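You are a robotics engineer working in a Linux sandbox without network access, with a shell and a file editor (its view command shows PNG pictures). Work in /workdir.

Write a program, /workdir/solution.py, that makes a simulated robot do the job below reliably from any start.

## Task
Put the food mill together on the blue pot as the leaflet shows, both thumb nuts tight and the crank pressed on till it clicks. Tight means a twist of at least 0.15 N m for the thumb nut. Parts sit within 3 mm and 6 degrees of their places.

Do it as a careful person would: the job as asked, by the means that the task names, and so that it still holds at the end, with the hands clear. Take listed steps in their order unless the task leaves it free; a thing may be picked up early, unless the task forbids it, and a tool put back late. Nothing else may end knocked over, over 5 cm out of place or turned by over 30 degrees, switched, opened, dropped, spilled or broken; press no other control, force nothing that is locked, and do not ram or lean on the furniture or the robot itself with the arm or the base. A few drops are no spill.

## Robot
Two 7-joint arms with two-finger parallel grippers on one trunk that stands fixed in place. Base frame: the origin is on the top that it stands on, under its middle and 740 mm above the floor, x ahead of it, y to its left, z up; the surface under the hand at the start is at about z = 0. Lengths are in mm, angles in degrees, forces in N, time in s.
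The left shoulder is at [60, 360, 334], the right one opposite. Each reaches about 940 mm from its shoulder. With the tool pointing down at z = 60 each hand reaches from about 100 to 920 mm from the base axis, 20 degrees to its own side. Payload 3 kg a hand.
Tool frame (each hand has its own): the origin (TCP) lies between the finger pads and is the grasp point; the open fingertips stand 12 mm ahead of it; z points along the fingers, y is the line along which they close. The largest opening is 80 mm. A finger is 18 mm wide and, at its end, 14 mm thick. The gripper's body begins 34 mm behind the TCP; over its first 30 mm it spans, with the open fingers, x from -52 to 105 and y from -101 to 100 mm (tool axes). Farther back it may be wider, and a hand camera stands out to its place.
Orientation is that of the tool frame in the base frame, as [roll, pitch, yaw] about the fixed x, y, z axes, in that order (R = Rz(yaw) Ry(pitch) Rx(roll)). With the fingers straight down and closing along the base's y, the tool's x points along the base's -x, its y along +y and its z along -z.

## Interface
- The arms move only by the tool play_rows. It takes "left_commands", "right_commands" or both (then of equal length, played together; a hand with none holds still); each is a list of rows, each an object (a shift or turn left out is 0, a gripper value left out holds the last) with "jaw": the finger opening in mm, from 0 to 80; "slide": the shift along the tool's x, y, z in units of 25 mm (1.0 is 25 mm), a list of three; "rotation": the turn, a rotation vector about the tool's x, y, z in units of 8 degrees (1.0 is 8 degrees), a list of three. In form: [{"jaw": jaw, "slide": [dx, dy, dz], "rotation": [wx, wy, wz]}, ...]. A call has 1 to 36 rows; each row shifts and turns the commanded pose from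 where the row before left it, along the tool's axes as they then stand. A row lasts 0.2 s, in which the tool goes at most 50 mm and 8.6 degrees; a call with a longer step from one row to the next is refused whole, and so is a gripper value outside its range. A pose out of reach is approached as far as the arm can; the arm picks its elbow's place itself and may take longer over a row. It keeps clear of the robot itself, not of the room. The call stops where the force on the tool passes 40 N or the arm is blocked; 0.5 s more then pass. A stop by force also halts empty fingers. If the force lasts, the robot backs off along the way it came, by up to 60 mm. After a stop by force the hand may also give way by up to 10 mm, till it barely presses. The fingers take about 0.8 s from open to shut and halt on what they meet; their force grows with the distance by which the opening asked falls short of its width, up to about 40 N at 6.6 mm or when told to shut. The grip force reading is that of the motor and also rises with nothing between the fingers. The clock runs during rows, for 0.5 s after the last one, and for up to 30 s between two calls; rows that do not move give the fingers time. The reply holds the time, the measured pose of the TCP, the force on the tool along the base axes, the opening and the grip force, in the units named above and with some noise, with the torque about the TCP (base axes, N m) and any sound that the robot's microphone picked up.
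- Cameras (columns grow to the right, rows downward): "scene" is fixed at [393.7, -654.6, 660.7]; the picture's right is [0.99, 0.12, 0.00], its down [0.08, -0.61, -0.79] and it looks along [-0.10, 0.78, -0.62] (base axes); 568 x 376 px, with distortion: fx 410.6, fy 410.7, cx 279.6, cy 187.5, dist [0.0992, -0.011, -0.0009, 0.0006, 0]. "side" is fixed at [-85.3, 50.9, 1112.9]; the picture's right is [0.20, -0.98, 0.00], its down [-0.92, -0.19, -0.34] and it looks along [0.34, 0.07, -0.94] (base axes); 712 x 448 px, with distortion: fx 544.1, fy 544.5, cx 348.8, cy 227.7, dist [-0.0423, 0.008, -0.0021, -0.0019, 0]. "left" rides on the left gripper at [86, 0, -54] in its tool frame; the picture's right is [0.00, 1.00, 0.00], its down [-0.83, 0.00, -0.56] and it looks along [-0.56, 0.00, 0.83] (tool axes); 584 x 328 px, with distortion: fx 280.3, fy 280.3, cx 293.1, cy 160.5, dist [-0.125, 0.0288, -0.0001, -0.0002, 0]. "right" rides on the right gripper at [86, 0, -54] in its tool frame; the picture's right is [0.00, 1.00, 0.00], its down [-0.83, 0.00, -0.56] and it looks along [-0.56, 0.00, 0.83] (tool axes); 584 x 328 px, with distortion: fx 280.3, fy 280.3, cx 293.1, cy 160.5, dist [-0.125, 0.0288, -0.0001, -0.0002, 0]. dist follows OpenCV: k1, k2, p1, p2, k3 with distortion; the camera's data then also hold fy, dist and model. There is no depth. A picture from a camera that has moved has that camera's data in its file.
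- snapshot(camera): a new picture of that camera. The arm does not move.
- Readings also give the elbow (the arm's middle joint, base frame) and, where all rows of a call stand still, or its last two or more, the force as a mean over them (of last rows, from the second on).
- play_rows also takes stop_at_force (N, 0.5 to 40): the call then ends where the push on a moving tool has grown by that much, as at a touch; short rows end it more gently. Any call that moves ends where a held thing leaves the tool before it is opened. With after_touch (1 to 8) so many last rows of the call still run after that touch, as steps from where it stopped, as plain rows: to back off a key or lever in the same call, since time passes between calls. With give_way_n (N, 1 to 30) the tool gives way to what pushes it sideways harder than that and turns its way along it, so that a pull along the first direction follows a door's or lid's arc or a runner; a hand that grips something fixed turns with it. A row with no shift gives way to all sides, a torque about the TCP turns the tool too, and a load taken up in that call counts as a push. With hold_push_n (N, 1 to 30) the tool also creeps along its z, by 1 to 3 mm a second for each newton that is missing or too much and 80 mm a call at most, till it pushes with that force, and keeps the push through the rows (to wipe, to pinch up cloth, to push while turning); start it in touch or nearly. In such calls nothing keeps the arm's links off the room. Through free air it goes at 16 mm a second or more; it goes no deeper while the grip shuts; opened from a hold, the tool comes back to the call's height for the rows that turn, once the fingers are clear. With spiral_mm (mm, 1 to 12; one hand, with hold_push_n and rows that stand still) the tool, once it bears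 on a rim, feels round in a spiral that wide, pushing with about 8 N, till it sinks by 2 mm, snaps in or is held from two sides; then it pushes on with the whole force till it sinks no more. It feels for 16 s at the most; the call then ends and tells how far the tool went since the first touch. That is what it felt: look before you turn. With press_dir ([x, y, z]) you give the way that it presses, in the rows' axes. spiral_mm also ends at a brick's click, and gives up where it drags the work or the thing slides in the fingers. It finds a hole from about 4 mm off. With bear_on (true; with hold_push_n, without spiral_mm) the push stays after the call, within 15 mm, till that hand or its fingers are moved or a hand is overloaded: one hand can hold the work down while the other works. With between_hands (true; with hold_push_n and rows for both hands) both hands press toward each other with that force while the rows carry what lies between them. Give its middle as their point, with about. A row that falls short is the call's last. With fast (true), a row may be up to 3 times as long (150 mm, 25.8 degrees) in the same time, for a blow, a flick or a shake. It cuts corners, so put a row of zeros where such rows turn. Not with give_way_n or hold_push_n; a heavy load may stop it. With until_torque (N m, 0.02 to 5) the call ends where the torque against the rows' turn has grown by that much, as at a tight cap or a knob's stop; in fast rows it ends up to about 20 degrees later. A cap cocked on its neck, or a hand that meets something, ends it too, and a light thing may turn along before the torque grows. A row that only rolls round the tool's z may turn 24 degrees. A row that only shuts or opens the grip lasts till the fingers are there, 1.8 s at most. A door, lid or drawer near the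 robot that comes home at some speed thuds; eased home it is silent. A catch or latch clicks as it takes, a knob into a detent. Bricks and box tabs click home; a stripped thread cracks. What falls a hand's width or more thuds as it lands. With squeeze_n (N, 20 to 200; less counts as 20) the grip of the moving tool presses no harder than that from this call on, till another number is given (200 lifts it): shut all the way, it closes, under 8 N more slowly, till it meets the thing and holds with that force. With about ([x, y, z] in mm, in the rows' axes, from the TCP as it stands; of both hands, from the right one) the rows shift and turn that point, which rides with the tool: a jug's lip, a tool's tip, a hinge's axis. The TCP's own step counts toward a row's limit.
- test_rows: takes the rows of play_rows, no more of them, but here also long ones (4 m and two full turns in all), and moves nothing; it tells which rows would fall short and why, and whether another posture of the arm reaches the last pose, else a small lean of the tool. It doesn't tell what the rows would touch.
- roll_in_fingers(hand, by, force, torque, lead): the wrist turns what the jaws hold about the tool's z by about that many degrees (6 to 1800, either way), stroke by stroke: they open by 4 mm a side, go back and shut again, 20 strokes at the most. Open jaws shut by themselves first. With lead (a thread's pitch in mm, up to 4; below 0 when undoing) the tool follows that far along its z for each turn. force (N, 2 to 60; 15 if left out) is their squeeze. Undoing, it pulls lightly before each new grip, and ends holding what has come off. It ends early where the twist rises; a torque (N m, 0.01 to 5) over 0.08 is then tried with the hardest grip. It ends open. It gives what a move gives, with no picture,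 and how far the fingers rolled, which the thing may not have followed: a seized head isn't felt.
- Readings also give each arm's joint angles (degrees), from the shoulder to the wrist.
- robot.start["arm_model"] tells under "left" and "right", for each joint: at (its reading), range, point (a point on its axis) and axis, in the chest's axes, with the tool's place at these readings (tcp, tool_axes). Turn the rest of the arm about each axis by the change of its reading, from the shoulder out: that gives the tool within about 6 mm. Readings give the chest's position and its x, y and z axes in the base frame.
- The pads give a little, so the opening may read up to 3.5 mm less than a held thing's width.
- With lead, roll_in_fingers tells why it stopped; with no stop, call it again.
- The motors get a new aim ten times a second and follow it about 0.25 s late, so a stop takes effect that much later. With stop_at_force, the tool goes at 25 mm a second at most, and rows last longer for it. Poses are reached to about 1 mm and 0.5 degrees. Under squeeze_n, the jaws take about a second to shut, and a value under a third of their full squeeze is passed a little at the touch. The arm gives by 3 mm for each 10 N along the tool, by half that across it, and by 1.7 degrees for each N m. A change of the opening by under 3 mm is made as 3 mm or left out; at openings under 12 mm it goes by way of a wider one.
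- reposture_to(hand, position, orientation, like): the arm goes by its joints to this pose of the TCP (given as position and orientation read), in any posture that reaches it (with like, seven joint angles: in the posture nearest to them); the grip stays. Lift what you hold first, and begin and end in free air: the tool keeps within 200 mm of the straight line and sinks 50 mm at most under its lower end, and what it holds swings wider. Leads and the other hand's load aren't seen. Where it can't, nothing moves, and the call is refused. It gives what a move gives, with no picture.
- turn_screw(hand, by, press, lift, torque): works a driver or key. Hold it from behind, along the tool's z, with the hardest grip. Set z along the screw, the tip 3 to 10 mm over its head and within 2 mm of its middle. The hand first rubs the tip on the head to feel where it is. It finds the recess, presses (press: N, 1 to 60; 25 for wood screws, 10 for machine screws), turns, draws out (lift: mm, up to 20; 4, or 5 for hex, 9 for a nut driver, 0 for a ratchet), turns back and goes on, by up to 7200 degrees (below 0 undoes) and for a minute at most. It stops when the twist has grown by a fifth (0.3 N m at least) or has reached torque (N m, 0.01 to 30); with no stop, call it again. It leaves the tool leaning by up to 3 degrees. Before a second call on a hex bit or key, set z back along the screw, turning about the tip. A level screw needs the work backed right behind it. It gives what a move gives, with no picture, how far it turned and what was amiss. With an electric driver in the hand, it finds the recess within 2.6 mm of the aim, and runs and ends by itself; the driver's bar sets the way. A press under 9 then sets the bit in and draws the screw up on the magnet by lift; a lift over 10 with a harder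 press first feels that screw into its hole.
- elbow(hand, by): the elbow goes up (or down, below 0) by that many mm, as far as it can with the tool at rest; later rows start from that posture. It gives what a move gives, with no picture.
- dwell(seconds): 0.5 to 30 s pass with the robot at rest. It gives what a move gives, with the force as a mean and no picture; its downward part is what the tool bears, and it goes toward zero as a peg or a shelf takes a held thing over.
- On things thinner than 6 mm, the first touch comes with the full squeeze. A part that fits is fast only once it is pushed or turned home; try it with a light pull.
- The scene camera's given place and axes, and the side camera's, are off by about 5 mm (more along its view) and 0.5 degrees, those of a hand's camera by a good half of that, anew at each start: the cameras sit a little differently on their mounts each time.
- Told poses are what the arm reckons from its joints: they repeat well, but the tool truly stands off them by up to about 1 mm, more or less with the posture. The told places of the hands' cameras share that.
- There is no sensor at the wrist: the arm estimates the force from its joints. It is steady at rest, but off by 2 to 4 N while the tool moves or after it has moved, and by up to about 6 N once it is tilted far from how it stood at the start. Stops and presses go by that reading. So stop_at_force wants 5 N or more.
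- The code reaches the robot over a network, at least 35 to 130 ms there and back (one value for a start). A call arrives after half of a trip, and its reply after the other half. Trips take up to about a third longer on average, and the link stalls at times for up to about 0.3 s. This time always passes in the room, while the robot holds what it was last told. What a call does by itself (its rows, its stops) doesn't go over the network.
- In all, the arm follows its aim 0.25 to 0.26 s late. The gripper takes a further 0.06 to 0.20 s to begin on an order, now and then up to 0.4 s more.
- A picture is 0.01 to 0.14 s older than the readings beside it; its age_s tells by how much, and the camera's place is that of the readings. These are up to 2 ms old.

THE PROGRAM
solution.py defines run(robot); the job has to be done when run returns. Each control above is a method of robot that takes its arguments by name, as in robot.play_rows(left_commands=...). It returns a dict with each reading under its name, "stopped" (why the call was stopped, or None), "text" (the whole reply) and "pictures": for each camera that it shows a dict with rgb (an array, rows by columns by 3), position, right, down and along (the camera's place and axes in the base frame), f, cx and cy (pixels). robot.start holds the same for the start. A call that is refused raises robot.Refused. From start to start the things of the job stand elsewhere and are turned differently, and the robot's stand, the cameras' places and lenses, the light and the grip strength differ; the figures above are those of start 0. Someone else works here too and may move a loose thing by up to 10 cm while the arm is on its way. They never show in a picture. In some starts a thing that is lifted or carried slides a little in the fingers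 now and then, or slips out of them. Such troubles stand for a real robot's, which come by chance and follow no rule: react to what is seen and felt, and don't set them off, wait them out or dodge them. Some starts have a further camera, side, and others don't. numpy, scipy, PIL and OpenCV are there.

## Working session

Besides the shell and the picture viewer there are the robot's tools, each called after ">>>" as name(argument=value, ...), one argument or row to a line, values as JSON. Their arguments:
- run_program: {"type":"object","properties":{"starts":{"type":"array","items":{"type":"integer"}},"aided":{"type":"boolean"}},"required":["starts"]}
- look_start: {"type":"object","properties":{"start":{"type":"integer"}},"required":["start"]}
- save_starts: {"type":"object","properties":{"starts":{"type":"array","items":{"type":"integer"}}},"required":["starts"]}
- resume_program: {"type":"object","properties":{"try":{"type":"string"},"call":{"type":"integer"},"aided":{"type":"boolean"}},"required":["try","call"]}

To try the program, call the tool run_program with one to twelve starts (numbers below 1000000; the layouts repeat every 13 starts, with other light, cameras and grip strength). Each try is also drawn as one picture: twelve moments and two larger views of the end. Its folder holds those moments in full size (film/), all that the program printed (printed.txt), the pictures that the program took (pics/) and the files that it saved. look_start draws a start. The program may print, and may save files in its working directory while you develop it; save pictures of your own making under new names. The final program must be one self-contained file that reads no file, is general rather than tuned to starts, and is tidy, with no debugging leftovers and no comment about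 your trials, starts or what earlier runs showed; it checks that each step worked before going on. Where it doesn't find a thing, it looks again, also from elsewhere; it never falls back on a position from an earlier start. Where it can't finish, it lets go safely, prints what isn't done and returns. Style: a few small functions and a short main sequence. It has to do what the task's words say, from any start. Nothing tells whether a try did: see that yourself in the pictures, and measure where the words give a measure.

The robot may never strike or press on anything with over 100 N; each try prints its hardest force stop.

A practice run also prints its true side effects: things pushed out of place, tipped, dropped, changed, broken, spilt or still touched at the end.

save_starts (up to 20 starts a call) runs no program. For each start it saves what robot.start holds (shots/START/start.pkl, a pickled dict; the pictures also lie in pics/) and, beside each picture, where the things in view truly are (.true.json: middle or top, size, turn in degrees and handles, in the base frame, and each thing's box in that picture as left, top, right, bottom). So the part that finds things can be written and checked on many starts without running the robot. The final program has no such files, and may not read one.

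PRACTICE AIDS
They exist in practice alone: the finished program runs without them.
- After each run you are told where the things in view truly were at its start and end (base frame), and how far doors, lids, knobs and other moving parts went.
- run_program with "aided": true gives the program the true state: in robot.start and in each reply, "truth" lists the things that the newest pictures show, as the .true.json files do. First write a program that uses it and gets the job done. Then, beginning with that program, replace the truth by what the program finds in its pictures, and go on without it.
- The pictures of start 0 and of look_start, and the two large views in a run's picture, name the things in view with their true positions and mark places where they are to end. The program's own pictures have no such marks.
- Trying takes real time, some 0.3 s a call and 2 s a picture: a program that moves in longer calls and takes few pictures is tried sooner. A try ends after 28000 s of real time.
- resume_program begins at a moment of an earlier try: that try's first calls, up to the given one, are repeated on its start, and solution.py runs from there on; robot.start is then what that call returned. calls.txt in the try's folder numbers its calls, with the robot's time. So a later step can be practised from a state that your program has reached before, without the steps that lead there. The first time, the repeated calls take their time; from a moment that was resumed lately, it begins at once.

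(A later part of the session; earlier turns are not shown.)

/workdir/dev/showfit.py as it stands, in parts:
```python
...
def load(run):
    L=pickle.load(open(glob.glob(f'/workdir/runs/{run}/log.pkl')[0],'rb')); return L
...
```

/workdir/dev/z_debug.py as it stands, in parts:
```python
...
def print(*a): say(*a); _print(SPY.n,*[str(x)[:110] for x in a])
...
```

```bash
cd /workdir && cat dev/t64.py | cut -c1-260; echo -----; cat dev/t66.py; echo ----; cat dev/z_debug.py; ls runs | tail -40
```

```text
import numpy as np
# start: pot(x,y,yaw) bowl(x,y,yaw) disc spacer bar(x,y,yaw) nut nut crank(x,y,yaw)
D={200:[(473,-47,-92),(473,-46,-91),(474,-47),(474,-46),(474,-47,89),(472,-144),(475,52),(475,-16,88)],
201:[(524,20,20),(526,20,19),(526,20),(525,19),(525,20,19),(433,-13),(618,52),(555,29,19)],
202:[(204,197,-83),(203,198,-83),(204,197),(204,196),(203,197,-83),(215,100),(192,295),(208,166,-82)],
203:[(357,-197,-1),(357,-198,-1),(358,-199),(357,-198),(358,-198,-1),(259,-196),(455,-200),(326,-198,179)],
204:[(505,-18,3),(505,-17,-178),(506,-18),(504,-18),(505,-18,2),(603,-14),(407,-20),(474,-19,-179)],
205:[(318,-279,2),(319,-280,-178),(319,-280),(319,-280),(318,-280,2),(221,-284),(417,-276),(349,-279,2)],
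206:[(281,173,-76),(280,173,-76),(281,173),(281,173),(280,173,-76),(257,268),(304,78),(288,143,-77)],
207:[(266,187,-90),(266,187,90),(266,187),(266,187),(265,187,-91),(266,285),(265,89),(265,156,-91)],
208:[(183,148,-98),(184,147,83),(184,148),(184,148),(183,147,-97),(196,245),(171,50),(188,178,82)],
209:[(405,168,-77),(405,168,-78),(405,167),(405,167),(405,168,-78),(426,73),(384,264),(412,138,-78)],
210:[(468,1,175),(468,1,-6),(468,1),(469,1),(467,0,-6),(566,-9),(371,11),(498,-2,-6)],
211:[(621,83,173),(620,83,-8),(619,83),(618,83),(619,84,172),(523,98),(717,69),(588,88,172)]}
def u(a): return np.array([np.cos(np.radians(a)),np.sin(np.radians(a))])
def w(a): return (a+90)%180-90
def errs(ref,parts):
    c=np.array(ref[:2],float); bowl,disc,sp,bar,n1,n2,cr=parts
    d=lambda p:np.hypot(*(np.array(p[:2])-c))
    nut=lambda p:min(np.hypot(*(np.array(p)-c-s*98*u(ref[2]))) for s in(1,-1))
    hub=np.array(cr[:2])-30.4*u(cr[2])
    return np.round([d(bowl),d(disc),d(sp),d(bar),nut(n1),nut(n2),d(hub)],1),[w(p[2]-ref[2]) for p in(bowl,bar,cr)]
if __name__=='__main__':
  for k,v in D.items(): print(k,'pot',*errs(v[0],v[1:]),'| bowl',*errs(v[1],v[1:]))
D2={403:[(183,148,-98),(182,148,83),(182,148),(182,149),(183,148,-98),(195,245),(170,51),(185,180,84)],
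404:[(405,168,-77),(404,168,-77),(403,167),(403,169),(403,168,-77),(425,72),(383,263),(396,199,103)],
405:[(468,2,175),(467,1,-5),(467,1),(467,1),(467,1,-5),(564,-8),(369,10),(436,4,175)],
406:[(622,83,172),(621,83,-8),(621,83),(622,82),(621,83,172),(718,69),(524,97),(652,77,-8)],
407:[(543,151,105),(543,151,105),(544,151),(545,152),(544,152,-75),(517,246),(569,57),(553,122,-75)],
408:[(473,-48,-92),(473,-48,-91),(472,-49),(472,-48),(472,-48,89),(471,-146),(475,50),(473,-17,89)],
409:[(524,21,20),(523,20,20),(522,20),(523,21),(523,20,20),(431,-13),(615,54),(552,31,19)],
410:[(204,197,-83),(204,196,-82),(203,197),(203,195),(203,196,-82),(190,293),(217,99),(210,165,-78)],
411:[(357,-198,-1),(356,-198,-2),(355,-198),(355,-198),(356,-199,-2),(258,-195),(454,-201),(325,-198,179)],
412:[(505,-18,3),(504,-18,-179),(504,-19),(np.nan,0),(505,-19,1),(602,-15),(406,-20),(473,-21,-178)],
413:[(318,-279,2),(317,-280,-178),(316,-280),(315,-281),(316,-280,2),(219,-283),(415,-276),(284,-283,-176)],
414:[(282,173,-75),(281,173,-77),(280,173),(281,171),(281,172,-77),(258,268),(304,77),(288,141,-77)]}
for k,v in D2.items(): print(k,'pot',*errs(v[0],v[1:]),'| bowl',*errs(v[1],v[1:]))
-----
import glob,re,sys,pickle,numpy as np
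yaw=lambda p:np.degrees(np.arctan2(p[1,0],p[0,0])); w=lambda a:(a+90)%180-90
for f in sorted(glob.glob(f'runs/{sys.argv[1]}_*/log.txt')):
    txt=open(f).read(); L=pickle.load(open(f[:-3]+'pkl','rb')); F=L['fits']
    for blk in re.split(r'\] STEP ',txt)[1:]:
        if not re.match(r'\d+ centre_bowl',blk): continue
        ns=[int(n) for n in re.findall(r'fit#(\d+) POT',blk)]
        if not ns: continue
        s=''
        for n in ns:
            b,p=F[n-1]['pose'],F[n]['pose']; d=(b-p)[:2,3]
            s+=f' [{d[0]:+.1f} {d[1]:+.1f} {w(yaw(b)-yaw(p)):+.1f}]'
        tr=L['pics'][-1]['truth']; T={t['name']:t for k in F[ns[-1]]['views'] for t in L['pics'][k]['truth']}
        nuts=[t['centre'] for k in F[ns[-1]]['views'][-1:] for t in L['pics'][k]['truth'] if t['name']=='thumb nut']
        B,P=T['mill bowl'],T['enamel pot']
        print(f[5:-8],blk[:2],s,'| true',np.subtract(B['centre'],P['centre'])[:2],w(B['yaw']-P['yaw']),'pot yaw err',round(w(yaw(p)-P['yaw']),1),'bowl yaw err',round(w(yaw(b)-B['yaw']),1))
----
# ---- development only
import pickle, time
LOG=[]; TRUTH={}
np.set_printoptions(precision=1,suppress=True,linewidth=200)
SHAPES={id(v):k for k,v in list(globals().items()) if isinstance(v,Shape)}
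class Spy:
    def __init__(s,robot): s.r=robot; s.start=robot.start; s.Refused=robot.Refused; s.n=0; s.t=0; s.truth=[]; s.last=robot.start
    def __getattr__(s,k):
        def call(**a):
            s.n+=1; r=getattr(s.r,k)(**a); s.t=r.get('t',s.t)
            if 'left_position' in r: s.last=r
            if r.get('truth'): s.truth=r['truth']
            if r.get('stopped') and 'until_torque' not in a: say('  stop:',k,str(r['stopped'])[:90])
            if r.get('heard'): say('  heard',r['heard'])
            return r
        return call
LOGF=open('log.txt','w'); _print=print
def say(*a): _print(f'[{SPY.n} {SPY.t:.0f}s]',*a,file=LOGF,flush=True)
def print(*a): say(*a); _print(SPY.n,*[str(x)[:110] for x in a])
def desc(arm,T): p=arm.polar(T); return f'(r{p[1]:.0f} z{p[2]:.0f} s{p[3]:.0f} l{p[4]:.0f})'
_View=View
class View(_View):
    def __init__(s,picture,pose,in_front=()):
        _View.__init__(s,picture,pose,in_front); s.k=len(PICS)
        PICS.append(dict(pic={k:(cv2.imencode('.png',v)[1] if k=='rgb' and v.dtype==np.uint8 else v) for k,v in picture.items()},pose=pose,front=[(SHAPES.get(id(a),"FULL"),b) for a,b in in_front],call=SPY.n,truth=SPY.truth))
PICS=[]
_fit=fit; QUIET=[0]
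def fit(shape,pose,views,others,spread,pivot=None):
    p,sc=_fit(shape,pose,views,others,spread,pivot)
    if not QUIET[0]:
        LOG.append(dict(shape=SHAPES.get(id(shape),"FULL"),prior=pose,pose=p,score=sc,views=[v.k for v in views],others=[(SHAPES.get(id(a),"FULL"),b) for a,b in others],spread=spread,pivot=pivot,call=SPY.n))
        d=untwist(p@inverse(pose))[3:]
        say(f'    fit#{len(LOG)-1} {SHAPES.get(id(shape),"FULL")}{"*" if pivot is not None else ""} {sc:.2f} d',(p-pose)[:3,3],d,'at',p[:3,3],f'tilt {tilt(p):.1f}')
    return p,sc
_search=search
def search(shape,*a):
    QUIET[0]=1; p=_search(shape,*a); QUIET[0]=0
    say('  search',SHAPES.get(id(shape),"FULL"),None if p is None else f'{p[:3,3]} yaw {bearing(p[:3,0]):.0f} tilt {tilt(p):.0f}'); return p
_plan=plan
def plan(scene,part,goals,*a):
    p=_plan(scene,part,goals,*a)
    say('plan',part.name,'seat' if len(goals)<20 else 'shift',None if p.arm is None else f'{p.cost:.1f} {p.arm.name} {desc(p.arm,part.pose@p.grip)} -> {desc(p.arm,goals[p.goal]@p.grip)} +{p.lift:.1f}'); return p
_feel=Arm.feel
def feel(s,goal,step=2,force=6):
    r=_feel(s,goal,step,force); say('  feel',r,'left',(goal-s.pose)[:3,3],'F',SPY.last[s.name+'_contact_force']); return r
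Arm.feel=feel
_jaws=Arm.jaws
def jaws(s,o):
    _jaws(s,o)
    if o==0 and STEP[0]!='tighten': say('  shut',s.opening)
Arm.jaws=jaws
_turn_nut=turn_nut
def turn_nut(arm,nut,deg):
    n=SPY.n; s=arm.polar(arm.pose)[3]; r=_turn_nut(arm,nut,deg)
    if SPY.n-n>3 or abs(r)>0.06: say(f'  turn {s-arm.polar(arm.pose)[3]:.0f}/{deg:.0f} twist {r:.2f} rest {arm.torque}',SPY.n-n,f'z{arm.pose[2,3]:.1f}',truth_of('thumb nut','mill bowl','enamel pot'))
    return r
def truth_of(*names): return [(x['name'][-4:],*x['centre'],x.get('yaw')) for n in names for x in SPY.truth if x['name']==n and (x['centre'][2]>30)]
_attempt=attempt
def attempt(scene,step,*a):
    STEP[0]=step.__name__; STEP[1]+=1
    if RESUME and STEP[1]<RESUME['step']: return True
    if RESUME and STEP[1]==RESUME['step']: load_scene(scene,RESUME)
    say('STEP',STEP[1],step.__name__,*[getattr(x,'name',x) for x in a],truth_of('mill bowl','enamel pot'))
    pickle.dump(save_scene(scene),open(f'scene_{SPY.n}.pkl','wb'))
    return _attempt(scene,step,*a)
STEP=['',0]; RESUME=None
def save_scene(sc):
    ts=[*sc.things,sc.bar_rest]
    return dict(step=STEP[1],call=SPY.n,things=[(t.local,None if t.carrier is None else ts.index(t.carrier)) for t in ts],table=sc.table,surveys=sc.surveys,mounts=[a.mount for a in sc.arms],start={k:v for k,v in SPY.start.items() if k in('arm_model','chest position')})
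def load_scene(sc,d):
    ts=[*sc.things,sc.bar_rest]
    for t,(l,c) in zip(ts,d['things']): t.local,t.carrier=l,None if c is None else ts[c]
    sc.table,sc.surveys=d['table'],d['surveys']
    for a,m in zip(sc.arms,d['mounts']): a.mount=m
_run=run
def run(robot):
    global SPY
    SPY=Spy(robot); t0=time.time()
    if RESUME: SPY.start={**RESUME['start'],**robot.start}
    try: _run(SPY)
    finally:
        print('END real',round(time.time()-t0),'cpu',round(time.process_time()))
        pickle.dump(dict(fits=LOG,pics=PICS),open('log.pkl','wb'))
_follow=Arm.follow
def follow(s,poses,**k):
    j0=s.joints; p0=s.pose
    try: _follow(s,poses,**k)
    except Setback as e:
        if 'fell short' in str(e):
            say('  SHORT from',p0[:3,3],j0,'to',poses[-1][:3,3],'n',len(poses),'at',s.pose[:3,3],s.joints,gap(s.pose,poses[-1]))
            print(SPY.last['text'][-400:]); print(SPY.test_rows(**{s.name+'_commands':s.rows(line(s.pose,poses[-1],20)[:36])})['text'])
        raise
Arm.follow=follow
_survey=Scene.survey; RECOVERS=[0]; MAXREC=10
class Quit(Exception): pass
def survey(scene):
    RECOVERS[0]+=1
    if RECOVERS[0]>MAXREC: raise Quit()
    _survey(scene)
Scene.survey=survey
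_check_rest=Scene.check_rest
def check_rest(s,part,view):
    c=[x for x in SPY.truth if x['name'][:5]==part.name[:5]]
    t=min(c,key=lambda x:np.hypot(*(x['centre'][:2]-part.pose[:2,3]))) if c else {}
    b=round(tilt(part.pose)); QUIET[0]=1
    try: _check_rest(s,part,view)
    finally:
        QUIET[0]=0; say('  REST',part.name,'pic',view.k,'believed',b,'->',round(tilt(part.pose)),'true',t.get('tilt'),t.get('centre'))
Scene.check_rest=check_rest
_run2=run
def run(robot):
    try: _run2(robot)
    except Quit: print('QUIT (debug limit)')
050_start92
050_start93
050_start94
050_start95
051_start200
051_start201
051_start202
051_start203
051_start204
051_start205
051_start206
051_start207
051_start208
051_start209
051_start210
051_start211
052_start303
052_start304
052_start305
052_start306
052_start307
052_start308
052_start309
052_start310
052_start311
052_start312
052_start313
052_start314
053_start403
053_start404
053_start405
053_start406
053_start407
053_start408
053_start409
053_start410
053_start411
053_start412
053_start413
053_start414
```

```bash
cd /workdir && python dev/t64.py; python dev/t66.py 052; cat runs/053_start413/printed.txt; ls runs/053_start413 runs/053_start413/film
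```

```text
200 pot [1.  1.  1.4 1.  2.6 1.8 1.1] [1, 1, 0] | bowl [0.  1.4 1.  1.4 0.7 0.3 1. ] [0, 0, -1]
201 pot [2.  2.  1.4 1.  1.2 2.4 2.4] [-1, -1, -1] | bowl [0.  0.  1.4 1.  1.1 0.7 0.9] [0, 0, 0]
202 pot [1.4 0.  1.  1.  1.  0.7 0.9] [0, 0, 1] | bowl [0.  1.4 2.2 1.  0.7 1.  2. ] [0, 0, 1]
203 pot [1.  2.2 1.  1.4 0.7 1.3 1.6] [0, 0, 0] | bowl [0.  1.4 0.  1.  0.3 0.3 0.8] [0, 0, 0]
204 pot [1.  1.  1.  0.  1.1 3.1 0.8] [-1, -1, -2] | bowl [0.  1.4 1.4 1.  0.4 0.4 1.6] [0, 0, -1]
205 pot [1.4 1.4 1.4 1.  1.8 1.1 1.2] [0, 0, 0] | bowl [0.  0.  0.  1.  0.6 0.6 0.4] [0, 0, 0]
206 pot [1.  0.  0.  1.  0.3 0.7 0.4] [0, 0, -1] | bowl [0.  1.  1.  0.  0.7 0.3 1.2] [0, 0, -1]
207 pot [0.  0.  0.  1.  0.  1.  0.8] [0, -1, -1] | bowl [0.  0.  0.  1.  0.  1.  0.8] [0, -1, -1]
208 pot [1.4 1.  1.  1.  0.6 1.9 0.8] [1, 1, 0] | bowl [0.  1.  1.  1.  0.7 1.1 0.9] [0, 0, -1]
209 pot [0.  1.  1.  0.  1.2 1.2 0.7] [-1, -1, -1] | bowl [0.  1.  1.  0.  1.1 0.6 0.7] [0, 0, 0]
210 pot [0.  0.  1.  1.4 1.5 1.6 0.3] [-1, -1, -1] | bowl [0.  0.  1.  1.4 0.6 0.5 0.3] [0, 0, 0]
211 pot [1.  2.  3.  2.2 3.1 2.4 3. ] [-1, -1, -1] | bowl [0.  1.  2.  1.4 1.4 0.4 2. ] [0, 0, 0]
403 pot [1.  1.  1.4 0.  1.6 0.6 2.1] [1, 0, 2] | bowl [0.  0.  1.  1.  1.1 0.3 1.8] [0, -1, 1]
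404 pot [1.  2.2 2.2 2.  2.1 0.5 2.6] [0, 0, 0] | bowl [0.  1.4 1.4 1.  1.2 1.2 1.8] [0, 0, 0]
405 pot [1.4 1.4 1.4 1.4 2.2 1.5 1.8] [0, 0, 0] | bowl [0.  0.  0.  0.  0.8 0.6 0.8] [0, 0, 0]
406 pot [1.  1.  1.  1.  1.1 1.  1.8] [0, 0, 0] | bowl [0.  0.  1.4 0.  0.4 0.4 2. ] [0, 0, 0]
407 pot [0.  1.  2.2 1.4 0.7 0.9 2.2] [0, 0, 0] | bowl [0.  1.  2.2 1.4 0.7 0.9 2.2] [0, 0, 0]
408 pot [0.  1.4 1.  1.  1.4 1.4 0.8] [1, 1, 1] | bowl [0.  1.4 1.  1.  0.3 0.3 0.8] [0, 0, 0]
409 pot [1.4 2.2 1.  1.4 1.  1.2 0.8] [0, 0, -1] | bowl [0.  1.  1.  0.  0.5 0.5 1.1] [0, 0, -1]
410 pot [1.  1.  2.2 1.4 2.4 1.3 2.3] [1, 1, 5] | bowl [0.  1.4 1.4 1.  0.4 0.6 1.3] [0, 0, 4]
411 pot [1.  2.  2.  1.4 1.6 1.6 1.7] [-1, -1, 0] | bowl [0.  1.  1.  1.  0.4 0.4 0.8] [0, 0, 1]
412 pot [1.  1.4 nan 1.  2.3 3.3 2.5] [-2, -2, -1] | bowl [0.  1.  nan 1.4 1.3 0.3 2. ] [0, 0, 1]
413 pot [1.4 2.2 3.6 2.2 1.2 1.  4.1] [0, 0, 2] | bowl [0.  1.  2.2 1.  0.4 0.6 2.8] [0, 0, 2]
414 pot [1.  2.  2.2 1.4 1.4 3.6 2.5] [-2, -2, -2] | bowl [0.  1.  2.  1.  1.1 1.1 2.4] [0, 0, 0]
052_start303 12  [-2.0 -0.7 -7.0] [-0.2 +0.8 +0.5] [+0.3 +0.1 +0.7] | true [0. 0.] 1.0 pot yaw err 0.5 bowl yaw err 0.3
052_start304 12  [+2.0 -0.0 -6.1] [-0.8 +1.0 -0.0] [+0.3 +0.4 +0.2] | true [0. 0.] 1.0 pot yaw err 0.2 bowl yaw err -0.5
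052_start305 12  [-0.7 +3.1 -8.8] [+0.5 -0.8 -0.6] [-1.3 +1.3 -1.0] [-1.3 +0.8 -1.1] | true [-1.  0.] -1.0 pot yaw err -0.3 bowl yaw err -0.5
052_start306 12  [+1.6 +0.3 -7.1] [-1.1 +0.1 -1.2] [+0.2 -0.1 -0.9] | true [0. 1.] -1.0 pot yaw err -0.6 bowl yaw err -0.5
052_start307 12  [+0.7 +1.3 -5.0] [-1.7 +1.1 -1.1] [+0.1 +0.4 -0.7] | true [ 0. -1.] 0.0 pot yaw err 0.2 bowl yaw err -0.5
052_start308 12  [-1.0 -1.3 -7.2] [+1.3 +0.4 -1.8] [+0.8 -0.8 -0.9] [+0.7 +0.3 -1.0] | true [0. 1.] -1.0 pot yaw err 0.0 bowl yaw err 0.0
052_start309 12  [+0.1 -2.8 -4.4] [+0.1 -0.4 -1.3] [-1.7 +1.2 -1.4] [-0.2 -0.1 -0.7] | true [ 0. -1.] 0.0 pot yaw err 0.7 bowl yaw err -0.0
052_start310 12  [+2.0 +1.5 -5.8] [+0.0 +1.0 -0.6] [+0.9 +0.8 -0.4] | true [0. 0.] 0.0 pot yaw err 0.3 bowl yaw err -0.1
052_start311 12  [-1.5 +0.5 -7.5] [+1.0 +0.8 -1.0] [+0.2 +1.7 -1.0] [+0.8 +1.4 -0.8] | true [0. 1.] 0.0 pot yaw err 0.4 bowl yaw err -0.3
052_start312 12  [+2.3 +0.9 -3.4] [-0.0 +0.0 +0.3] | true [-1.  0.] 1.0 pot yaw err 0.6 bowl yaw err -0.0
052_start313 12  [-0.2 -1.4 -6.6] [+0.9 +1.5 -1.2] [-0.7 -0.4 -0.0] | true [-1. -1.] 0.0 pot yaw err -0.5 bowl yaw err -0.5
052_start314 12  [+0.5 +2.9 -6.1] [+0.2 -0.1 -0.8] | true [0. 0.] 0.0 pot yaw err 0.3 bowl yaw err -0.4
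Setback: the sieve disc slipped out of the fingers
Setback: the paddle slipped out of the fingers
The mill is together.
runs/053_start413:
calls.txt
film
film.png
pics
printed.txt
solution.py

runs/053_start413/film:
00_0s.png
01_52s.png
02_120s.png
03_208s.png
04_327s.png
05_504s.png
06_706s.png
07_1020s.png
08_1198s.png
09_1478s.png
10_1731s.png
11_2121s.png
```

View /workdir/start0/pics/000_scene.png

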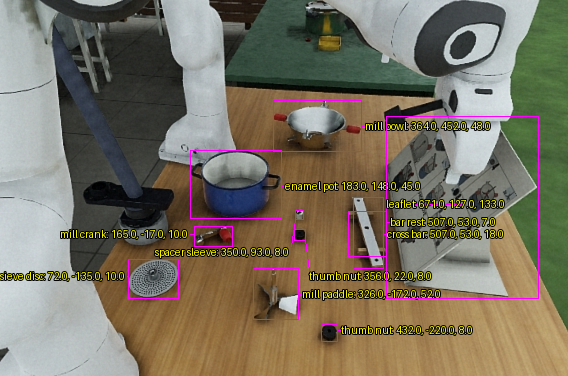

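View /workdir/runs/053_start413/film.png

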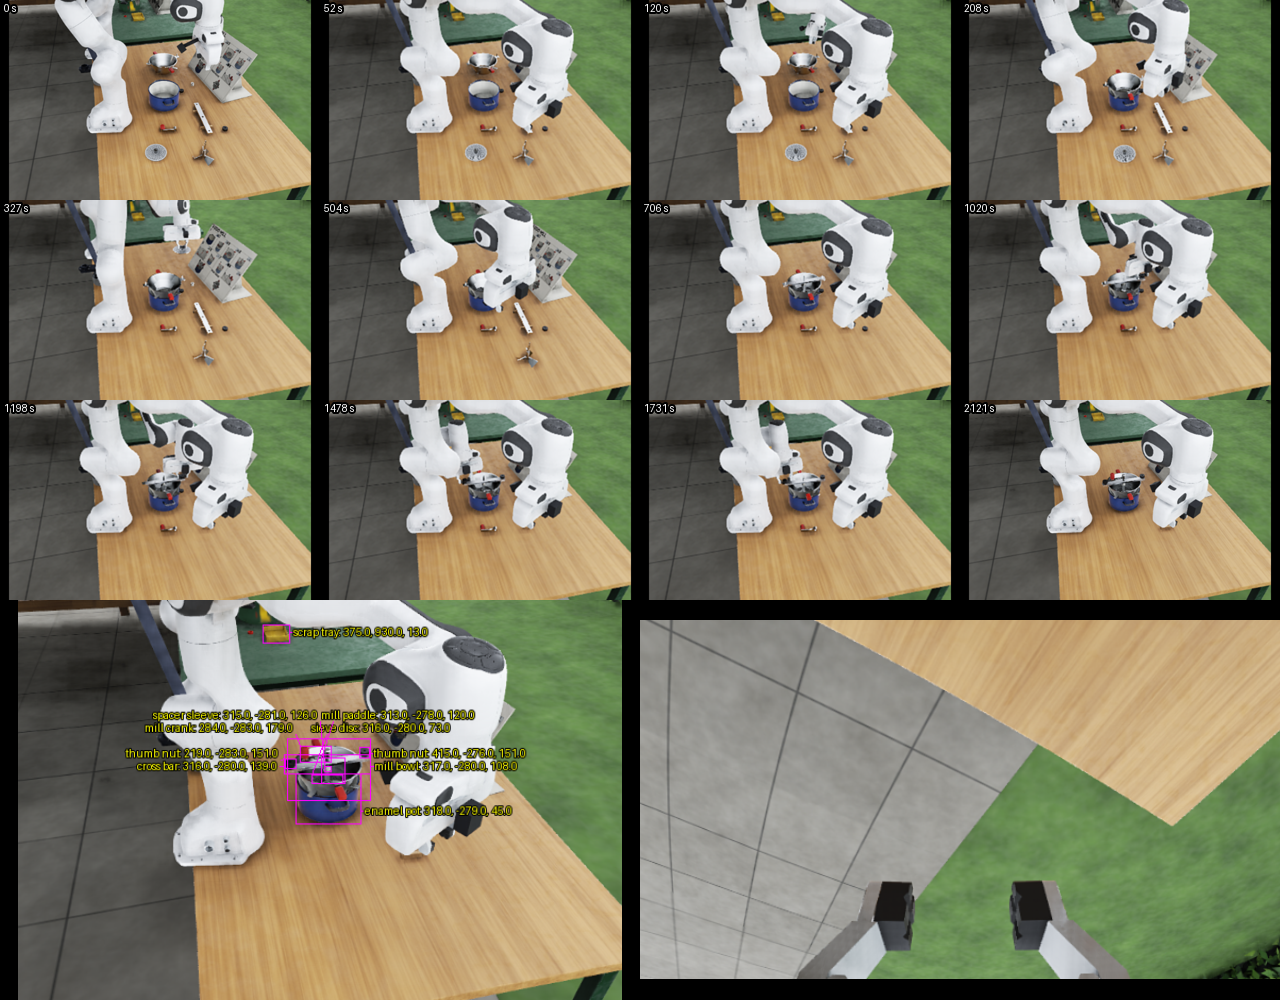

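```bash
cd /workdir && diff solution_051.py solution_053.py; grep -h "STEP 1[2-9]" runs/052_start305/log.txt runs/052_start311/log.txt | cut -c1-220; python - <<'EOF'
import pickle,glob
L=pickle.load(open('runs/052_start305/log.pkl','rb'))
for t in L['pics'][-1]['truth']: print({k:v for k,v in t.items() if k!='box'})
EOF
```

```text
1453c1453
<         return np.hypot(*way) < limit and abs(turn) < 1.7 * limit
---
>         return np.hypot(*way) < limit and abs(turn) < limit
1458c1458
<     for enough in (1.2, 1.3, 1.4, 1.6, 2, 2.5):
---
>     for enough in (1, 1.1, 1.3, 1.6, 2, 2.5):
[733 1466s] STEP 12 centre_bowl 0 [('bowl', 524.0, 22.0, 108.0, 11.0), (' pot', 525.0, 20.0, 45.0, 20.0)]
[791 1579s] STEP 13 mount crank [('bowl', 523.0, 20.0, 108.0, 19.0), (' pot', 524.0, 20.0, 45.0, 20.0)]
[840 1683s] STEP 14 press_crank [('bowl', 524.0, 20.0, 108.0, 19.0), (' pot', 524.0, 20.0, 45.0, 20.0)]
[860 1721s] STEP 15 align_crank [('bowl', 524.0, 20.0, 108.0, 19.0), (' pot', 524.0, 20.0, 45.0, 20.0)]
[865 1732s] STEP 16 centre_bowl 2 [('bowl', 524.0, 20.0, 108.0, 19.0), (' pot', 524.0, 20.0, 45.0, 20.0)]
[865 1732s] STEP 17 clear_hands [('bowl', 524.0, 20.0, 108.0, 19.0), (' pot', 524.0, 20.0, 45.0, 20.0)]
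[802 1542s] STEP 12 centre_bowl 0 [('bowl', 264.0, 187.0, 108.0, 83.0), (' pot', 266.0, 187.0, 45.0, -90.0)]
[858 1647s] STEP 13 mount crank [('bowl', 266.0, 188.0, 108.0, 90.0), (' pot', 266.0, 187.0, 45.0, -90.0)]
[933 1806s] STEP 14 press_crank [('bowl', 266.0, 188.0, 108.0, 90.0), (' pot', 266.0, 187.0, 45.0, -90.0)]
[953 1844s] STEP 15 align_crank [('bowl', 266.0, 188.0, 108.0, 90.0), (' pot', 266.0, 187.0, 45.0, -90.0)]
[958 1855s] STEP 16 centre_bowl 2 [('bowl', 266.0, 188.0, 108.0, 90.0), (' pot', 266.0, 187.0, 45.0, -90.0)]
[958 1855s] STEP 17 clear_hands [('bowl', 266.0, 188.0, 108.0, 90.0), (' pot', 266.0, 187.0, 45.0, -90.0)]
{'name': 'enamel pot', 'centre': [524.0, 20.0, 45.0], 'size': [164.0, 235.0, 90.0], 'yaw': 20.0, 'tilt': 0, 'foot_top_z': [0.0, 90.0]}
{'name': 'mill bowl', 'centre': [524.0, 20.0, 108.0], 'size': [222.0, 268.0, 95.0], 'yaw': 19.0, 'tilt': 0, 'foot_top_z': [60.0, 155.0]}
{'name': 'sieve disc', 'centre': [524.0, 20.0, 73.0], 'size': [97.0, 97.0, 19.0], 'yaw': 74.0, 'tilt': 0, 'foot_top_z': [63.0, 82.0]}
{'name': 'mill paddle', 'centre': [524.0, 22.0, 120.0], 'size': [87.0, 90.0, 104.0], 'yaw': 141.0, 'tilt': 0, 'foot_top_z': [67.0, 172.0]}
{'name': 'spacer sleeve', 'centre': [525.0, 20.0, 126.0], 'size': [18.0, 17.0, 16.0], 'yaw': -129.0, 'tilt': 0, 'foot_top_z': [118.0, 134.0]}
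{'name': 'cross bar', 'centre': [524.0, 19.0, 139.0], 'size': [224.0, 24.0, 8.0], 'yaw': 19.0, 'tilt': 0, 'foot_top_z': [135.0, 143.0]}
{'name': 'thumb nut', 'centre': [431.0, -12.0, 151.0], 'size': [26.0, 25.0, 16.0], 'yaw': 0.0, 'tilt': 0, 'foot_top_z': [143.0, 159.0]}
{'name': 'thumb nut', 'centre': [617.0, 52.0, 151.0], 'size': [26.0, 25.0, 16.0], 'yaw': 145.0, 'tilt': 0, 'foot_top_z': [143.0, 159.0]}
{'name': 'mill crank', 'centre': [554.0, 29.0, 179.0], 'size': [78.0, 22.0, 39.0], 'yaw': 18.0, 'tilt': 0, 'foot_top_z': [159.0, 199.0]}
{'name': 'leaflet', 'centre': [204.0, -101.0, 133.0], 'size': [420.0, 193.0, 265.0], 'yaw': 92.0, 'tilt': 0, 'foot_top_z': [0.0, 265.0]}
{'name': 'bar rest', 'centre': [311.0, 284.0, 7.0], 'size': [130.0, 60.0, 14.0], 'yaw': 80.0, 'tilt': 0, 'foot_top_z': [0.0, 14.0]}
```

```bash
cd /workdir && sed -n '/STEP 12/,$p' runs/052_start311/log.txt | cut -c1-200 | head -120
```

```text
[802 1542s] STEP 12 centre_bowl 0 [('bowl', 264.0, 187.0, 108.0, 83.0), (' pot', 266.0, 187.0, 45.0, -90.0)]
[802 1542s] plan bowl seat 0.6 left (r347 z125 s-91 l-0) -> (r347 z125 s-91 l-0) +0.0
[807 1581s]     fit#176 BARRED_BOWL 0.72 d [ 1.1  0.5 -0.2] [ 0.1 -0.2 -0.4] at [264.2 187.9  59.8] tilt 0.2
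[811 1584s]     fit#177 BARRED_BOWL 0.67 d [-0.4 -0.  -0.3] [0.1 0.1 0. ] at [263.8 187.9  59.7] tilt 0.1
[811 1584s]     fit#178 BARRED_BOWL 0.69 d [-0.3 -0.  -0.4] [0.1 0.1 0. ] at [263.5 187.9  59.6] tilt 0.2
[811 1584s]     fit#179 BARRED_BOWL 0.69 d [-0.   0.  -0.4] [ 0.1  0.1 -0. ] at [263.4 187.9  59.6] tilt 0.2
[811 1584s]     fit#180 POT 0.78 d [0.2 0.4 0.3] [-0.2  0.5 -0.1] at [264.9 187.3   0.3] tilt 0.5
[812 1589s]   feel False left [-0.1  0.5 -0.2] F [-1.7, -2.4, 1.4]
[813 1590s]   shut 2.0
[814 1593s]   feel False left [-0.5  0.1 -0. ] F [-2.7, -2.3, 0.4]
[824 1604s]     fit#181 BARRED_BOWL 0.74 d [ 1.2  1.1 -0.2] [ 0.1 -0.2 -0.9] at [266.6 188.6  59.8] tilt 0.2
[827 1606s]     fit#182 BARRED_BOWL 0.66 d [-0.2 -0.4 -0.4] [0.1 0.1 0. ] at [266.4 188.2  59.6] tilt 0.1
[827 1606s]     fit#183 BARRED_BOWL 0.69 d [-0.4  0.1 -0.5] [ 0.1  0.1 -0. ] at [266.  188.3  59.5] tilt 0.2
[827 1606s]     fit#184 BARRED_BOWL 0.69 d [-0.   0.  -0.5] [ 0.1  0.1 -0. ] at [266.  188.3  59.5] tilt 0.2
[827 1606s]     fit#185 POT 0.73 d [0.  0.1 0.3] [-0.   0.4  0.1] at [265.  187.5   0.3] tilt 0.4
[828 1611s]   feel False left [ 0.8 -0.5  0.1] F [-2.6, -2.1, 0.6]
[829 1612s]   shut 2.0
[830 1613s]   feel False left [-1.  -0.5 -0.4] F [-0.8, -3.0, 1.9]
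[840 1624s]     fit#186 BARRED_BOWL 0.73 d [ 0.   1.6 -0.2] [ 0.1  0.  -1. ] at [265.4 189.1  59.8] tilt 0.1
[843 1627s]     fit#187 BARRED_BOWL 0.67 d [ 0.1 -0.1 -0.3] [-0.1  0.1  0.5] at [265.5 189.1  59.7] tilt 0.1
[843 1627s]     fit#188 BARRED_BOWL 0.69 d [-0.4  0.1 -0.3] [ 0.1  0.2 -0.5] at [265.1 189.1  59.7] tilt 0.2
[843 1627s]     fit#189 BARRED_BOWL 0.69 d [-0.1  0.  -0.4] [ 0.1  0.2 -0. ] at [265.1 189.1  59.6] tilt 0.2
[843 1627s]     fit#190 POT 0.72 d [-0.1 -0.   0.5] [-0.2  0.5  0. ] at [264.9 187.4   0.5] tilt 0.5
[844 1631s]   feel False left [ 0.  -0.8  0.3] F [-2.5, -1.2, 0.0]
[845 1632s]   shut 2.0
[846 1634s]   feel False left [ 0.2 -0.5  0.1] F [-3.7, -0.6, 0.8]
[856 1645s]     fit#191 BARRED_BOWL 0.74 d [ 0.9  1.3 -0.1] [ 0.2 -0.1 -0.8] at [266.3 188.9  59.9] tilt 0.2
[858 1647s]     fit#192 BARRED_BOWL 0.67 d [-0.3 -0.2 -0.6] [0.1 0.1 0. ] at [266.  188.7  59.4] tilt 0.1
[858 1647s]     fit#193 BARRED_BOWL 0.69 d [-0.5  0.  -0.7] [ 0.1  0.2 -0. ] at [265.5 188.7  59.3] tilt 0.3
[858 1647s]     fit#194 BARRED_BOWL 0.69 d [-0.  -0.  -0.7] [ 0.1  0.2 -0. ] at [265.5 188.7  59.3] tilt 0.3
[858 1647s]     fit#195 POT 0.72 d [-0.2 -0.2  0. ] [-0.2  0.4  0. ] at [264.7 187.3   0. ] tilt 0.5
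[858 1647s] STEP 13 mount crank [('bowl', 266.0, 188.0, 108.0, 90.0), (' pot', 266.0, 187.0, 45.0, -90.0)]
[863 1658s] plan crank seat None
[863 1658s] plan crank shift None
[863 1658s] plan crank shift 10.7 left (r486 z19 s-90 l1) -> (r555 z19 s7 l1) +0.0
[869 1672s]     fit#196 CRANK 0.77 d [ 0.8  0.8 -1.5] [-0.1 -0.1 -0.4] at [146.2 -57.7   8.2] tilt 91.1
[873 1676s]     fit#197 CRANK 0.77 d [-0.3 -0.2 -1.7] [ 0.1 -0.5  0.1] at [145.9 -58.    7.9] tilt 91.5
[873 1676s]     fit#198 CRANK 0.78 d [ 0.   0.1 -1.9] [ 0.2 -0.  -0.1] at [145.9 -57.9   7.7] tilt 91.0
[874 1679s]   feel False left [ 0.2 -0.3  0.7] F [-1.4, -2.0, 0.2]
[875 1680s]   shut 20.6
[880 1693s]     fit#199 CRANK* 0.78 d [-0.1  0.3  1.1] [ 0.8  1.  -0. ] at [340.4 -99.5  60.6] tilt 92.1
[880 1693s]     fit#200 CRANK* 0.78 d [-0.1  0.3  1.1] [0.9 1.  0. ] at [340.4 -99.5  60.7] tilt 92.1
[880 1693s]     fit#201 CRANK* 0.79 d [-0.1  0.3  1.2] [0.9 1.1 0.1] at [340.4 -99.5  60.7] tilt 92.2
[881 1700s]   feel False left [1.4 0.3 0.4] F [-1.7, -2.4, -0.2]
[887 1712s] plan crank seat None
[887 1712s] plan crank shift 13.6 right (r442 z19 s97 l-31) -> (r396 z31 s11 l60) +0.0
[892 1724s]     fit#202 CRANK 0.74 d [-2.6 -0.1 -0.7] [ 0.  -0.5 -0.4] at [ 337.4 -100.1    8.9] tilt 90.7
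[896 1727s]     fit#203 CRANK 0.72 d [-0.  -0.1 -0.7] [-0.8 -0.3  0.9] at [ 337.3 -100.2    9. ] tilt 90.2
[896 1727s]     fit#204 CRANK 0.74 d [-0.  -0.  -0.7] [-0.7 -0.4 -0.1] at [ 337.3 -100.2    8.9] tilt 90.2
[897 1731s]   feel False left [-0.7 -0.2  0.7] F [-1.1, 2.5, -1.9]
[898 1732s]   shut 20.4
[901 1738s]     fit#205 CRANK* 0.68 d [ 0.2  0.7 -0.1] [ 0.7 -0.1  0.1] at [339.8 -98.6  50.3] tilt 0.6
[901 1738s]     fit#206 CRANK* 0.68 d [ 0.1  0.7 -0.2] [ 0.8 -0.   0.1] at [339.7 -98.6  50.2] tilt 0.7
[901 1738s]     fit#207 CRANK* 0.68 d [ 0.1  0.7 -0.2] [ 0.8 -0.   0.1] at [339.7 -98.6  50.2] tilt 0.7
[902 1745s]   feel False left [ 0.3 -0.2  0.2] F [-3.1, 0.1, -0.5]
[908 1760s] plan crank seat 3.2 right (r382 z18 s82 l0) -> (r586 z178 s10 l0) +0.0
[913 1779s]     fit#208 CRANK 0.74 d [-0.3 -0.1 -1.4] [-0.3  0.3 -0. ] at [ 339.7 -100.1   -1.4] tilt 0.4
[917 1782s]     fit#209 CRANK 0.72 d [ 0.   0.5 -1.1] [-0.2  0.3 -0.2] at [339.7 -99.5  -1.1] tilt 0.4
[917 1782s]     fit#210 CRANK 0.72 d [ 0.1 -0.2 -1. ] [-0.1  0.1  0.1] at [339.9 -99.7  -1. ] tilt 0.1
[918 1786s]   feel False left [0.4 0.9 0.9] F [-0.9, 1.4, -2.2]
[919 1787s]   shut 17.2
[923 1794s]     fit#211 CRANK* 0.72 d [ 0.1 -0.1  0.7] [ 0.1 -0.2  0.8] at [266.1 187.4 195.5] tilt 0.4
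[923 1794s]     fit#212 CRANK* 0.72 d [ 0.1 -0.1  0.7] [ 0.1 -0.1  0.8] at [266.1 187.4 195.5] tilt 0.4
[923 1794s]     fit#213 CRANK* 0.72 d [ 0.1 -0.1  0.7] [ 0.1 -0.2  0.8] at [266.1 187.4 195.5] tilt 0.4
[923 1794s]     fit#214 BARRED_BOWL 0.79 d [ 0.6 -0.2  0.6] [ 0.1 -0.1  0.2] at [266.1 188.4  60.6] tilt 0.1
[923 1794s]     fit#215 PADDLE 0.65 d [-0.7  0.6  0. ] [-0.1  0.   1.2] at [265.4 188.   67. ] tilt 0.1
[924 1796s]   feel False left [ 0.1  0.  -0.1] F [-0.7, 2.0, -1.5]
[925 1796s]     fit#216 CRANK* 0.74 d [ 0.  -0.1  0.8] [ 0.2 -0.1  0.9] at [265.2 188.1 179.8] tilt 0.1
[925 1796s]     fit#217 CRANK* 0.74 d [ 0.  -0.1  0.8] [ 0.2 -0.1  0.8] at [265.2 188.1 179.8] tilt 0.1
[925 1796s]     fit#218 CRANK* 0.74 d [ 0.1 -0.1  0.8] [ 0.2 -0.1  0.8] at [265.2 188.1 179.8] tilt 0.1
[925 1796s]     fit#219 BARRED_BOWL 0.81 d [ 0.1 -0.1  0.6] [ 0.  -0.1 -0.1] at [266.2 188.4  60.6] tilt 0.1
[925 1796s]     fit#220 PADDLE 0.69 d [-0.   0.1 -0. ] [-0.1  0.1  0.1] at [265.5 188.   67. ] tilt 0.2
[929 1802s]   stop: play_rows stopped in row 9 (right hand): the force on the tool changed by as much as was asked; the 
[929 1802s]   feel True left [-0.6 -0.6 -1. ] F [-1.3, 1.0, -0.4]
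[930 1802s]     fit#221 CRANK* 0.74 d [-0.  -0.1  0.8] [ 0.1 -0.1  0.9] at [266.2 188.9 161.1] tilt 0.2
[930 1802s]     fit#222 CRANK* 0.74 d [ 0.  -0.1  0.8] [ 0.1 -0.1  0.9] at [266.3 188.9 161.1] tilt 0.2
[930 1802s]     fit#223 CRANK* 0.74 d [ 0.  -0.1  0.8] [ 0.1 -0.1  0.9] at [266.3 188.9 161.1] tilt 0.2
[930 1802s]     fit#224 BARRED_BOWL 0.81 d [-0.2 -0.1  0.6] [ 0.  -0.1  0. ] at [266.  188.3  60.6] tilt 0.1
[930 1802s]     fit#225 PADDLE 0.65 d [0.3 0.8 0. ] [-0.   0.1  0.5] at [265.6 188.7  67. ] tilt 0.1
[933 1806s]     fit#226 BARRED_BOWL 0.79 d [ 0.1 -0.1  0.6] [-0.1 -0.1  0. ] at [266.1 188.2  60.6] tilt 0.2
[933 1806s]     fit#227 CRANK 0.65 d [ 0.6 -2.1 -0.4] [1.  0.1 0.4] at [266.4 186.8 161.3] tilt 1.0
[933 1806s]     fit#228 CRANK 0.71 d [ 0.7 -1.5 -0.8] [ 1.4  0.9 -0.2] at [266.4 187.3 160.8] tilt 1.7
[933 1806s] STEP 14 press_crank [('bowl', 266.0, 188.0, 108.0, 90.0), (' pot', 266.0, 187.0, 45.0, -90.0)]
[942 1828s]     fit#229 BARRED_BOWL 0.79 d [-0.3  0.1  0.5] [0.1 0.  0.1] at [265.8 188.3  60.5] tilt 0.1
[943 1830s]   shut 0.0
[947 1836s]   stop: play_rows stopped in row 13 (right hand): the force on the tool changed by as much as was asked; the
[947 1836s]   feel True left [ -0.4  -1.3 -19.4] F [-1.2, 2.8, 1.0]
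[951 1843s]   stop: play_rows stopped in row 18 (right hand): the force on the tool changed by as much as was asked; the
[951 1843s]   heard snap
[951 1843s]   feel True left [ -0.   -1.4 -26.4] F [-1.1, 1.4, 0.1]
[953 1844s]     fit#230 BARRED_BOWL 0.77 d [ 0.2 -0.2  0.5] [ 0.2 -0.   0. ] at [266.1 188.   60.5] tilt 0.2
[953 1844s] STEP 15 align_crank [('bowl', 266.0, 188.0, 108.0, 90.0), (' pot', 266.0, 187.0, 45.0, -90.0)]
[958 1855s] STEP 16 centre_bowl 2 [('bowl', 266.0, 188.0, 108.0, 90.0), (' pot', 266.0, 187.0, 45.0, -90.0)]
[958 1855s] STEP 17 clear_hands [('bowl', 266.0, 188.0, 108.0, 90.0), (' pot', 266.0, 187.0, 45.0, -90.0)]
[958 1855s] The mill is together.
[958 1855s] END real 2821 cpu 305
```

```bash
cd /workdir && cat src/c_vision.py; grep -n "ON_POT\|ON_TABLE\|IN_BOWL\|ASKEW\|IN_HAND" src/[a-d]*.py; sed -n '/def best_views/,/^def /p' src/d_search.py
```

```text
# ---------------------------------------------------------------- vision

FOCAL, CANVAS = 280.0, (720, 420)
LENS = np.array([[FOCAL, 0, CANVAS[0] / 2], [0, FOCAL, CANVAS[1] / 2], [0, 0, 1]])

# How far a thing may be off its expected pose: three shifts and three turns.
ON_TABLE, ON_POT = (3, 3, 1, 0.5, 0.5, 3), (2, 2, 1, 0.4, 0.4, 1.5)
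IN_BOWL, ASKEW = (1, 1, 0.2, 0.3, 0.3, 8), (2, 2, 4, 3, 3, 4)
# A held thing may sit firm, or have slid, or have swung round the line between the pads.
IN_HAND = (0.7, 0.15, 0.7, 0.5, 2, 1), (2, 0.2, 3, 0.7, 5, 6), (10, 0.5, 12, 2.5, 15, 8)


def edge_keys(pixels, directions):
    """Pixels with their edges' directions, as points for a nearest-neighbour search."""
    double = 2 * np.arctan2(directions[..., 1], directions[..., 0])
    return np.concatenate([pixels, 2.5 * np.stack([np.cos(double), np.sin(double)], -1)], -1)


class View:
    """A picture, freed of distortion, with its camera's pose and the edges in it."""

    def __init__(self, picture, pose, in_front=()):
        lens = np.array([[picture["f"], 0, picture["cx"]], [0, picture["fy"], picture["cy"]],
                         [0, 0, 1]])
        maps = cv2.initUndistortRectifyMap(lens, np.array(picture["dist"]), None, LENS, CANVAS,
                                           cv2.CV_32FC1)
        rgb = np.asarray(picture["rgb"], np.float32)
        self.rgb = cv2.remap(rgb, *maps, cv2.INTER_CUBIC, borderMode=cv2.BORDER_REPLICATE)
        inner = np.pad(np.ones(np.subtract(rgb.shape[:2], 4), np.uint8), 2)
        self.valid = cv2.remap(inner, *maps, cv2.INTER_NEAREST)
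        self.pose, self.in_front = pose, list(in_front)
        self.edges = cKDTree(self.find_edges())

    def find_edges(self):
        smooth = cv2.GaussianBlur(np.sqrt(self.rgb.clip(0) + 40) * 200, (0, 0), 0.6)
        slopes = np.stack([cv2.Sobel(smooth, -1, 1, 0), cv2.Sobel(smooth, -1, 0, 1)])
        strength = np.sqrt((slopes ** 2).sum((0, 3)))
        steepest = (slopes ** 2).sum(0).argmax(-1)[None, ..., None]
        across = unit(np.moveaxis(np.take_along_axis(slopes, steepest, 3)[..., 0], 0, -1))
        dx, dy = (across * strength[..., None]).astype(np.int16).transpose(2, 0, 1).copy()
        rows, columns = np.nonzero(cv2.Canny(dx, dy, 550, 900, L2gradient=True) & self.valid)
        pixels, across = np.c_[columns, rows], across[rows, columns]
        step = across / np.abs(across).max(1, keepdims=True)
        low, top, high = (ndimage.map_coordinates(strength, (pixels + k * step).T[::-1], order=1)
                          for k in (-1, 0, 1))
        peak = np.clip((high - low) / np.maximum(4 * top - 2 * low - 2 * high, 1), -0.6, 0.6)
        return edge_keys(pixels + peak[:, None] * step, across[:, ::-1] * (-1, 1))

    def project(self, points):
        local = apply(inverse(self.pose), points)
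        return FOCAL * local[..., :2] / np.maximum(local[..., 2:], 1) + LENS[:2, 2]

    def shows(self, points):
        columns, rows = np.clip(self.project(points), 0, np.subtract(CANVAS, 1)).astype(int).T
        return self.valid[rows, columns] > 0

    def hidden(self, points, bodies):
        """Which of the points lie behind a face of the bodies, given as (shape, pose)."""
        hidden = np.zeros(len(points), bool)
        for shape, pose in bodies:
            eye = apply(inverse(pose), self.pose[None, :3, 3])
            rays, faces = apply(inverse(pose), points) - eye, shape.faces - eye
            depth = (faces[:, 0] * shape.normals).sum(1)
            faces, normals, depth = faces[depth < 0], shape.normals[depth < 0], depth[depth < 0]
            ways, middles = unit(rays), unit(faces.mean(1))
            cones = np.einsum("fkc,fc->fk", unit(faces), middles).min(1)
            ray, face = np.nonzero(ways @ middles.T >= cones)
            walls = np.cross(faces, np.roll(faces, -1, 1))[face]
            within = (np.einsum("rkc,rc->rk", walls, ways[ray]) <= 1e-6).all(1)
            behind = ((rays - ways)[ray] * normals[face]).sum(1) < depth[face]
            hidden[ray[within & behind]] = True
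        return hidden

    def outline(self, shape, pose, others):
        """The edge pieces of a shape that show here, in its own frame, and their weights."""
        sight = shape.middles - apply(inverse(pose), self.pose[None, :3, 3])
        first, second = ((sight * side).sum(1) < 0 for side in shape.sides)
        chosen = np.flatnonzero((first != second) | (first & shape.sharp))
        chosen = chosen[self.shows(apply(pose, shape.middles[chosen]))]
        bodies = [(shape, pose), *others, *self.in_front]
        chosen = chosen[~self.hidden(apply(pose, shape.middles[chosen]), bodies)]
        middles, pieces = shape.middles[chosen], shape.pieces[chosen]
        lengths = np.linalg.norm(self.trace(pose, middles, pieces)[1], axis=1)
        return middles, pieces, lengths * np.where((first != second)[chosen], 1, 0.5)

    def trace(self, poses, middles, pieces):
        pixels = self.project(apply(poses, middles))
        return pixels, self.project(apply(poses, middles + pieces)) - pixels

    def support(self, poses, middles, pieces, weights, slack):
        """For each pose, how much of an outline lies on edges of the picture."""
        keys = edge_keys(*self.trace(poses, middles, pieces))
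        misses = self.edges.query(keys, distance_upper_bound=3 * slack)[0]
        return np.exp(-0.5 * (misses / slack) ** 2) @ weights


def refine(shape, views, others, pivot, start, change, spread):
    """Pull a pose onto the pictures' edges; returns it with the share that agrees."""
    stiffness = np.diag(1 / np.square(spread))
    pose = pivot @ twist(change) @ start
    for i, slack in enumerate([4, 3, 3, 2, 2, 1.5, 1.5, 1, 1, 1, 1, 1]):
        if i % 6 == 0:
            outlines = [view.outline(shape, pose, others) for view in views]
        matrix, pull = stiffness.copy(), -stiffness @ change
        for view, (middles, pieces, weights) in zip(views, outlines):
            pixels, along = view.trace(pose, middles, pieces)
            misses, nearest = view.edges.query(edge_keys(pixels, along))
            across = unit(along[:, ::-1] * (1, -1))
            errors = ((view.edges.data[nearest, :2] - pixels) * across).sum(1)
            depth = apply(inverse(view.pose) @ pose, middles)[:, 2:]
            push = np.c_[FOCAL * across, ((LENS[:2, 2] - pixels) * across).sum(1)] / depth
            push = push @ view.pose[:3, :3].T @ pivot[:3, :3]
            lever = apply(inverse(pivot) @ pose, middles) - change[:3]
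            effect = np.c_[push, np.radians(np.cross(lever, push))]
            trust = 0.3 * weights * np.exp(-0.5 * (misses / slack) ** 2)
            matrix += effect.T * trust @ effect
            pull += effect.T * trust @ errors
        change = change + np.linalg.solve(matrix, pull)
        pose = pivot @ twist(change) @ start
    agreed = sum(v.support(pose, *outline, 1.5) for v, outline in zip(views, outlines))
    doubt = 0.002 * np.sum((change / spread) ** 2)
    return pose, agreed / (sum(outline[2].sum() for outline in outlines) + 20) - doubt


def fit(shape, pose, views, others, spread, pivot=None):
    """The pose near the given one that best matches the pictures, and how well (0 to 1).

    `spread` is the likely error: three shifts and three turns, in the pivot's frame.
    """
    pivot = frame(*pose[:3, 3]) if pivot is None else pivot
    start = inverse(pivot) @ pose
    count = np.clip(15 * np.maximum(spread, 1).prod(), 400, 8000)
    changes = np.random.default_rng(0).normal(size=(int(count), 6)) * spread
    poses = pivot @ twist(changes) @ start
    ratings = np.zeros(len(poses))
    for view in views:
        outline = view.outline(shape, pose, others)
        stride = len(outline[0]) // 120 + 1
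        ratings += stride * view.support(poses, *(a[::stride] for a in outline), 3)
    fits = [refine(shape, views, others, pivot, start, change, spread)
            for change in [np.zeros(6), *changes[np.argsort(-ratings)[:3]]]]
    return max(fits, key=lambda found: found[1])
src/c_vision.py:9:ON_TABLE, ON_POT = (3, 3, 1, 0.5, 0.5, 3), (2, 2, 1, 0.4, 0.4, 1.5)
src/c_vision.py:10:IN_BOWL, ASKEW = (1, 1, 0.2, 0.3, 0.3, 8), (2, 2, 4, 3, 3, 4)
src/c_vision.py:12:IN_HAND = (0.7, 0.15, 0.7, 0.5, 2, 1), (2, 0.2, 3, 0.7, 5, 6), (10, 0.5, 12, 2.5, 15, 8)
src/d_search.py:117:        pose, score = fit(shape, pose, best_views(shape, pose, views, bodies), bodies, ON_TABLE)
def best_views(shape, pose, views, bodies):
    """The nearest views that show the middle of a shape."""
    middle = apply(pose, shape.points).mean(0, keepdims=True)
    clear = [v for v in views if v.shows(middle) & ~v.hidden(middle, bodies + v.in_front)]
    return sorted(clear, key=lambda view: np.linalg.norm(view.pose[:3, 3] - middle))[:4]


def search(shape, views, bodies, table, last):
```

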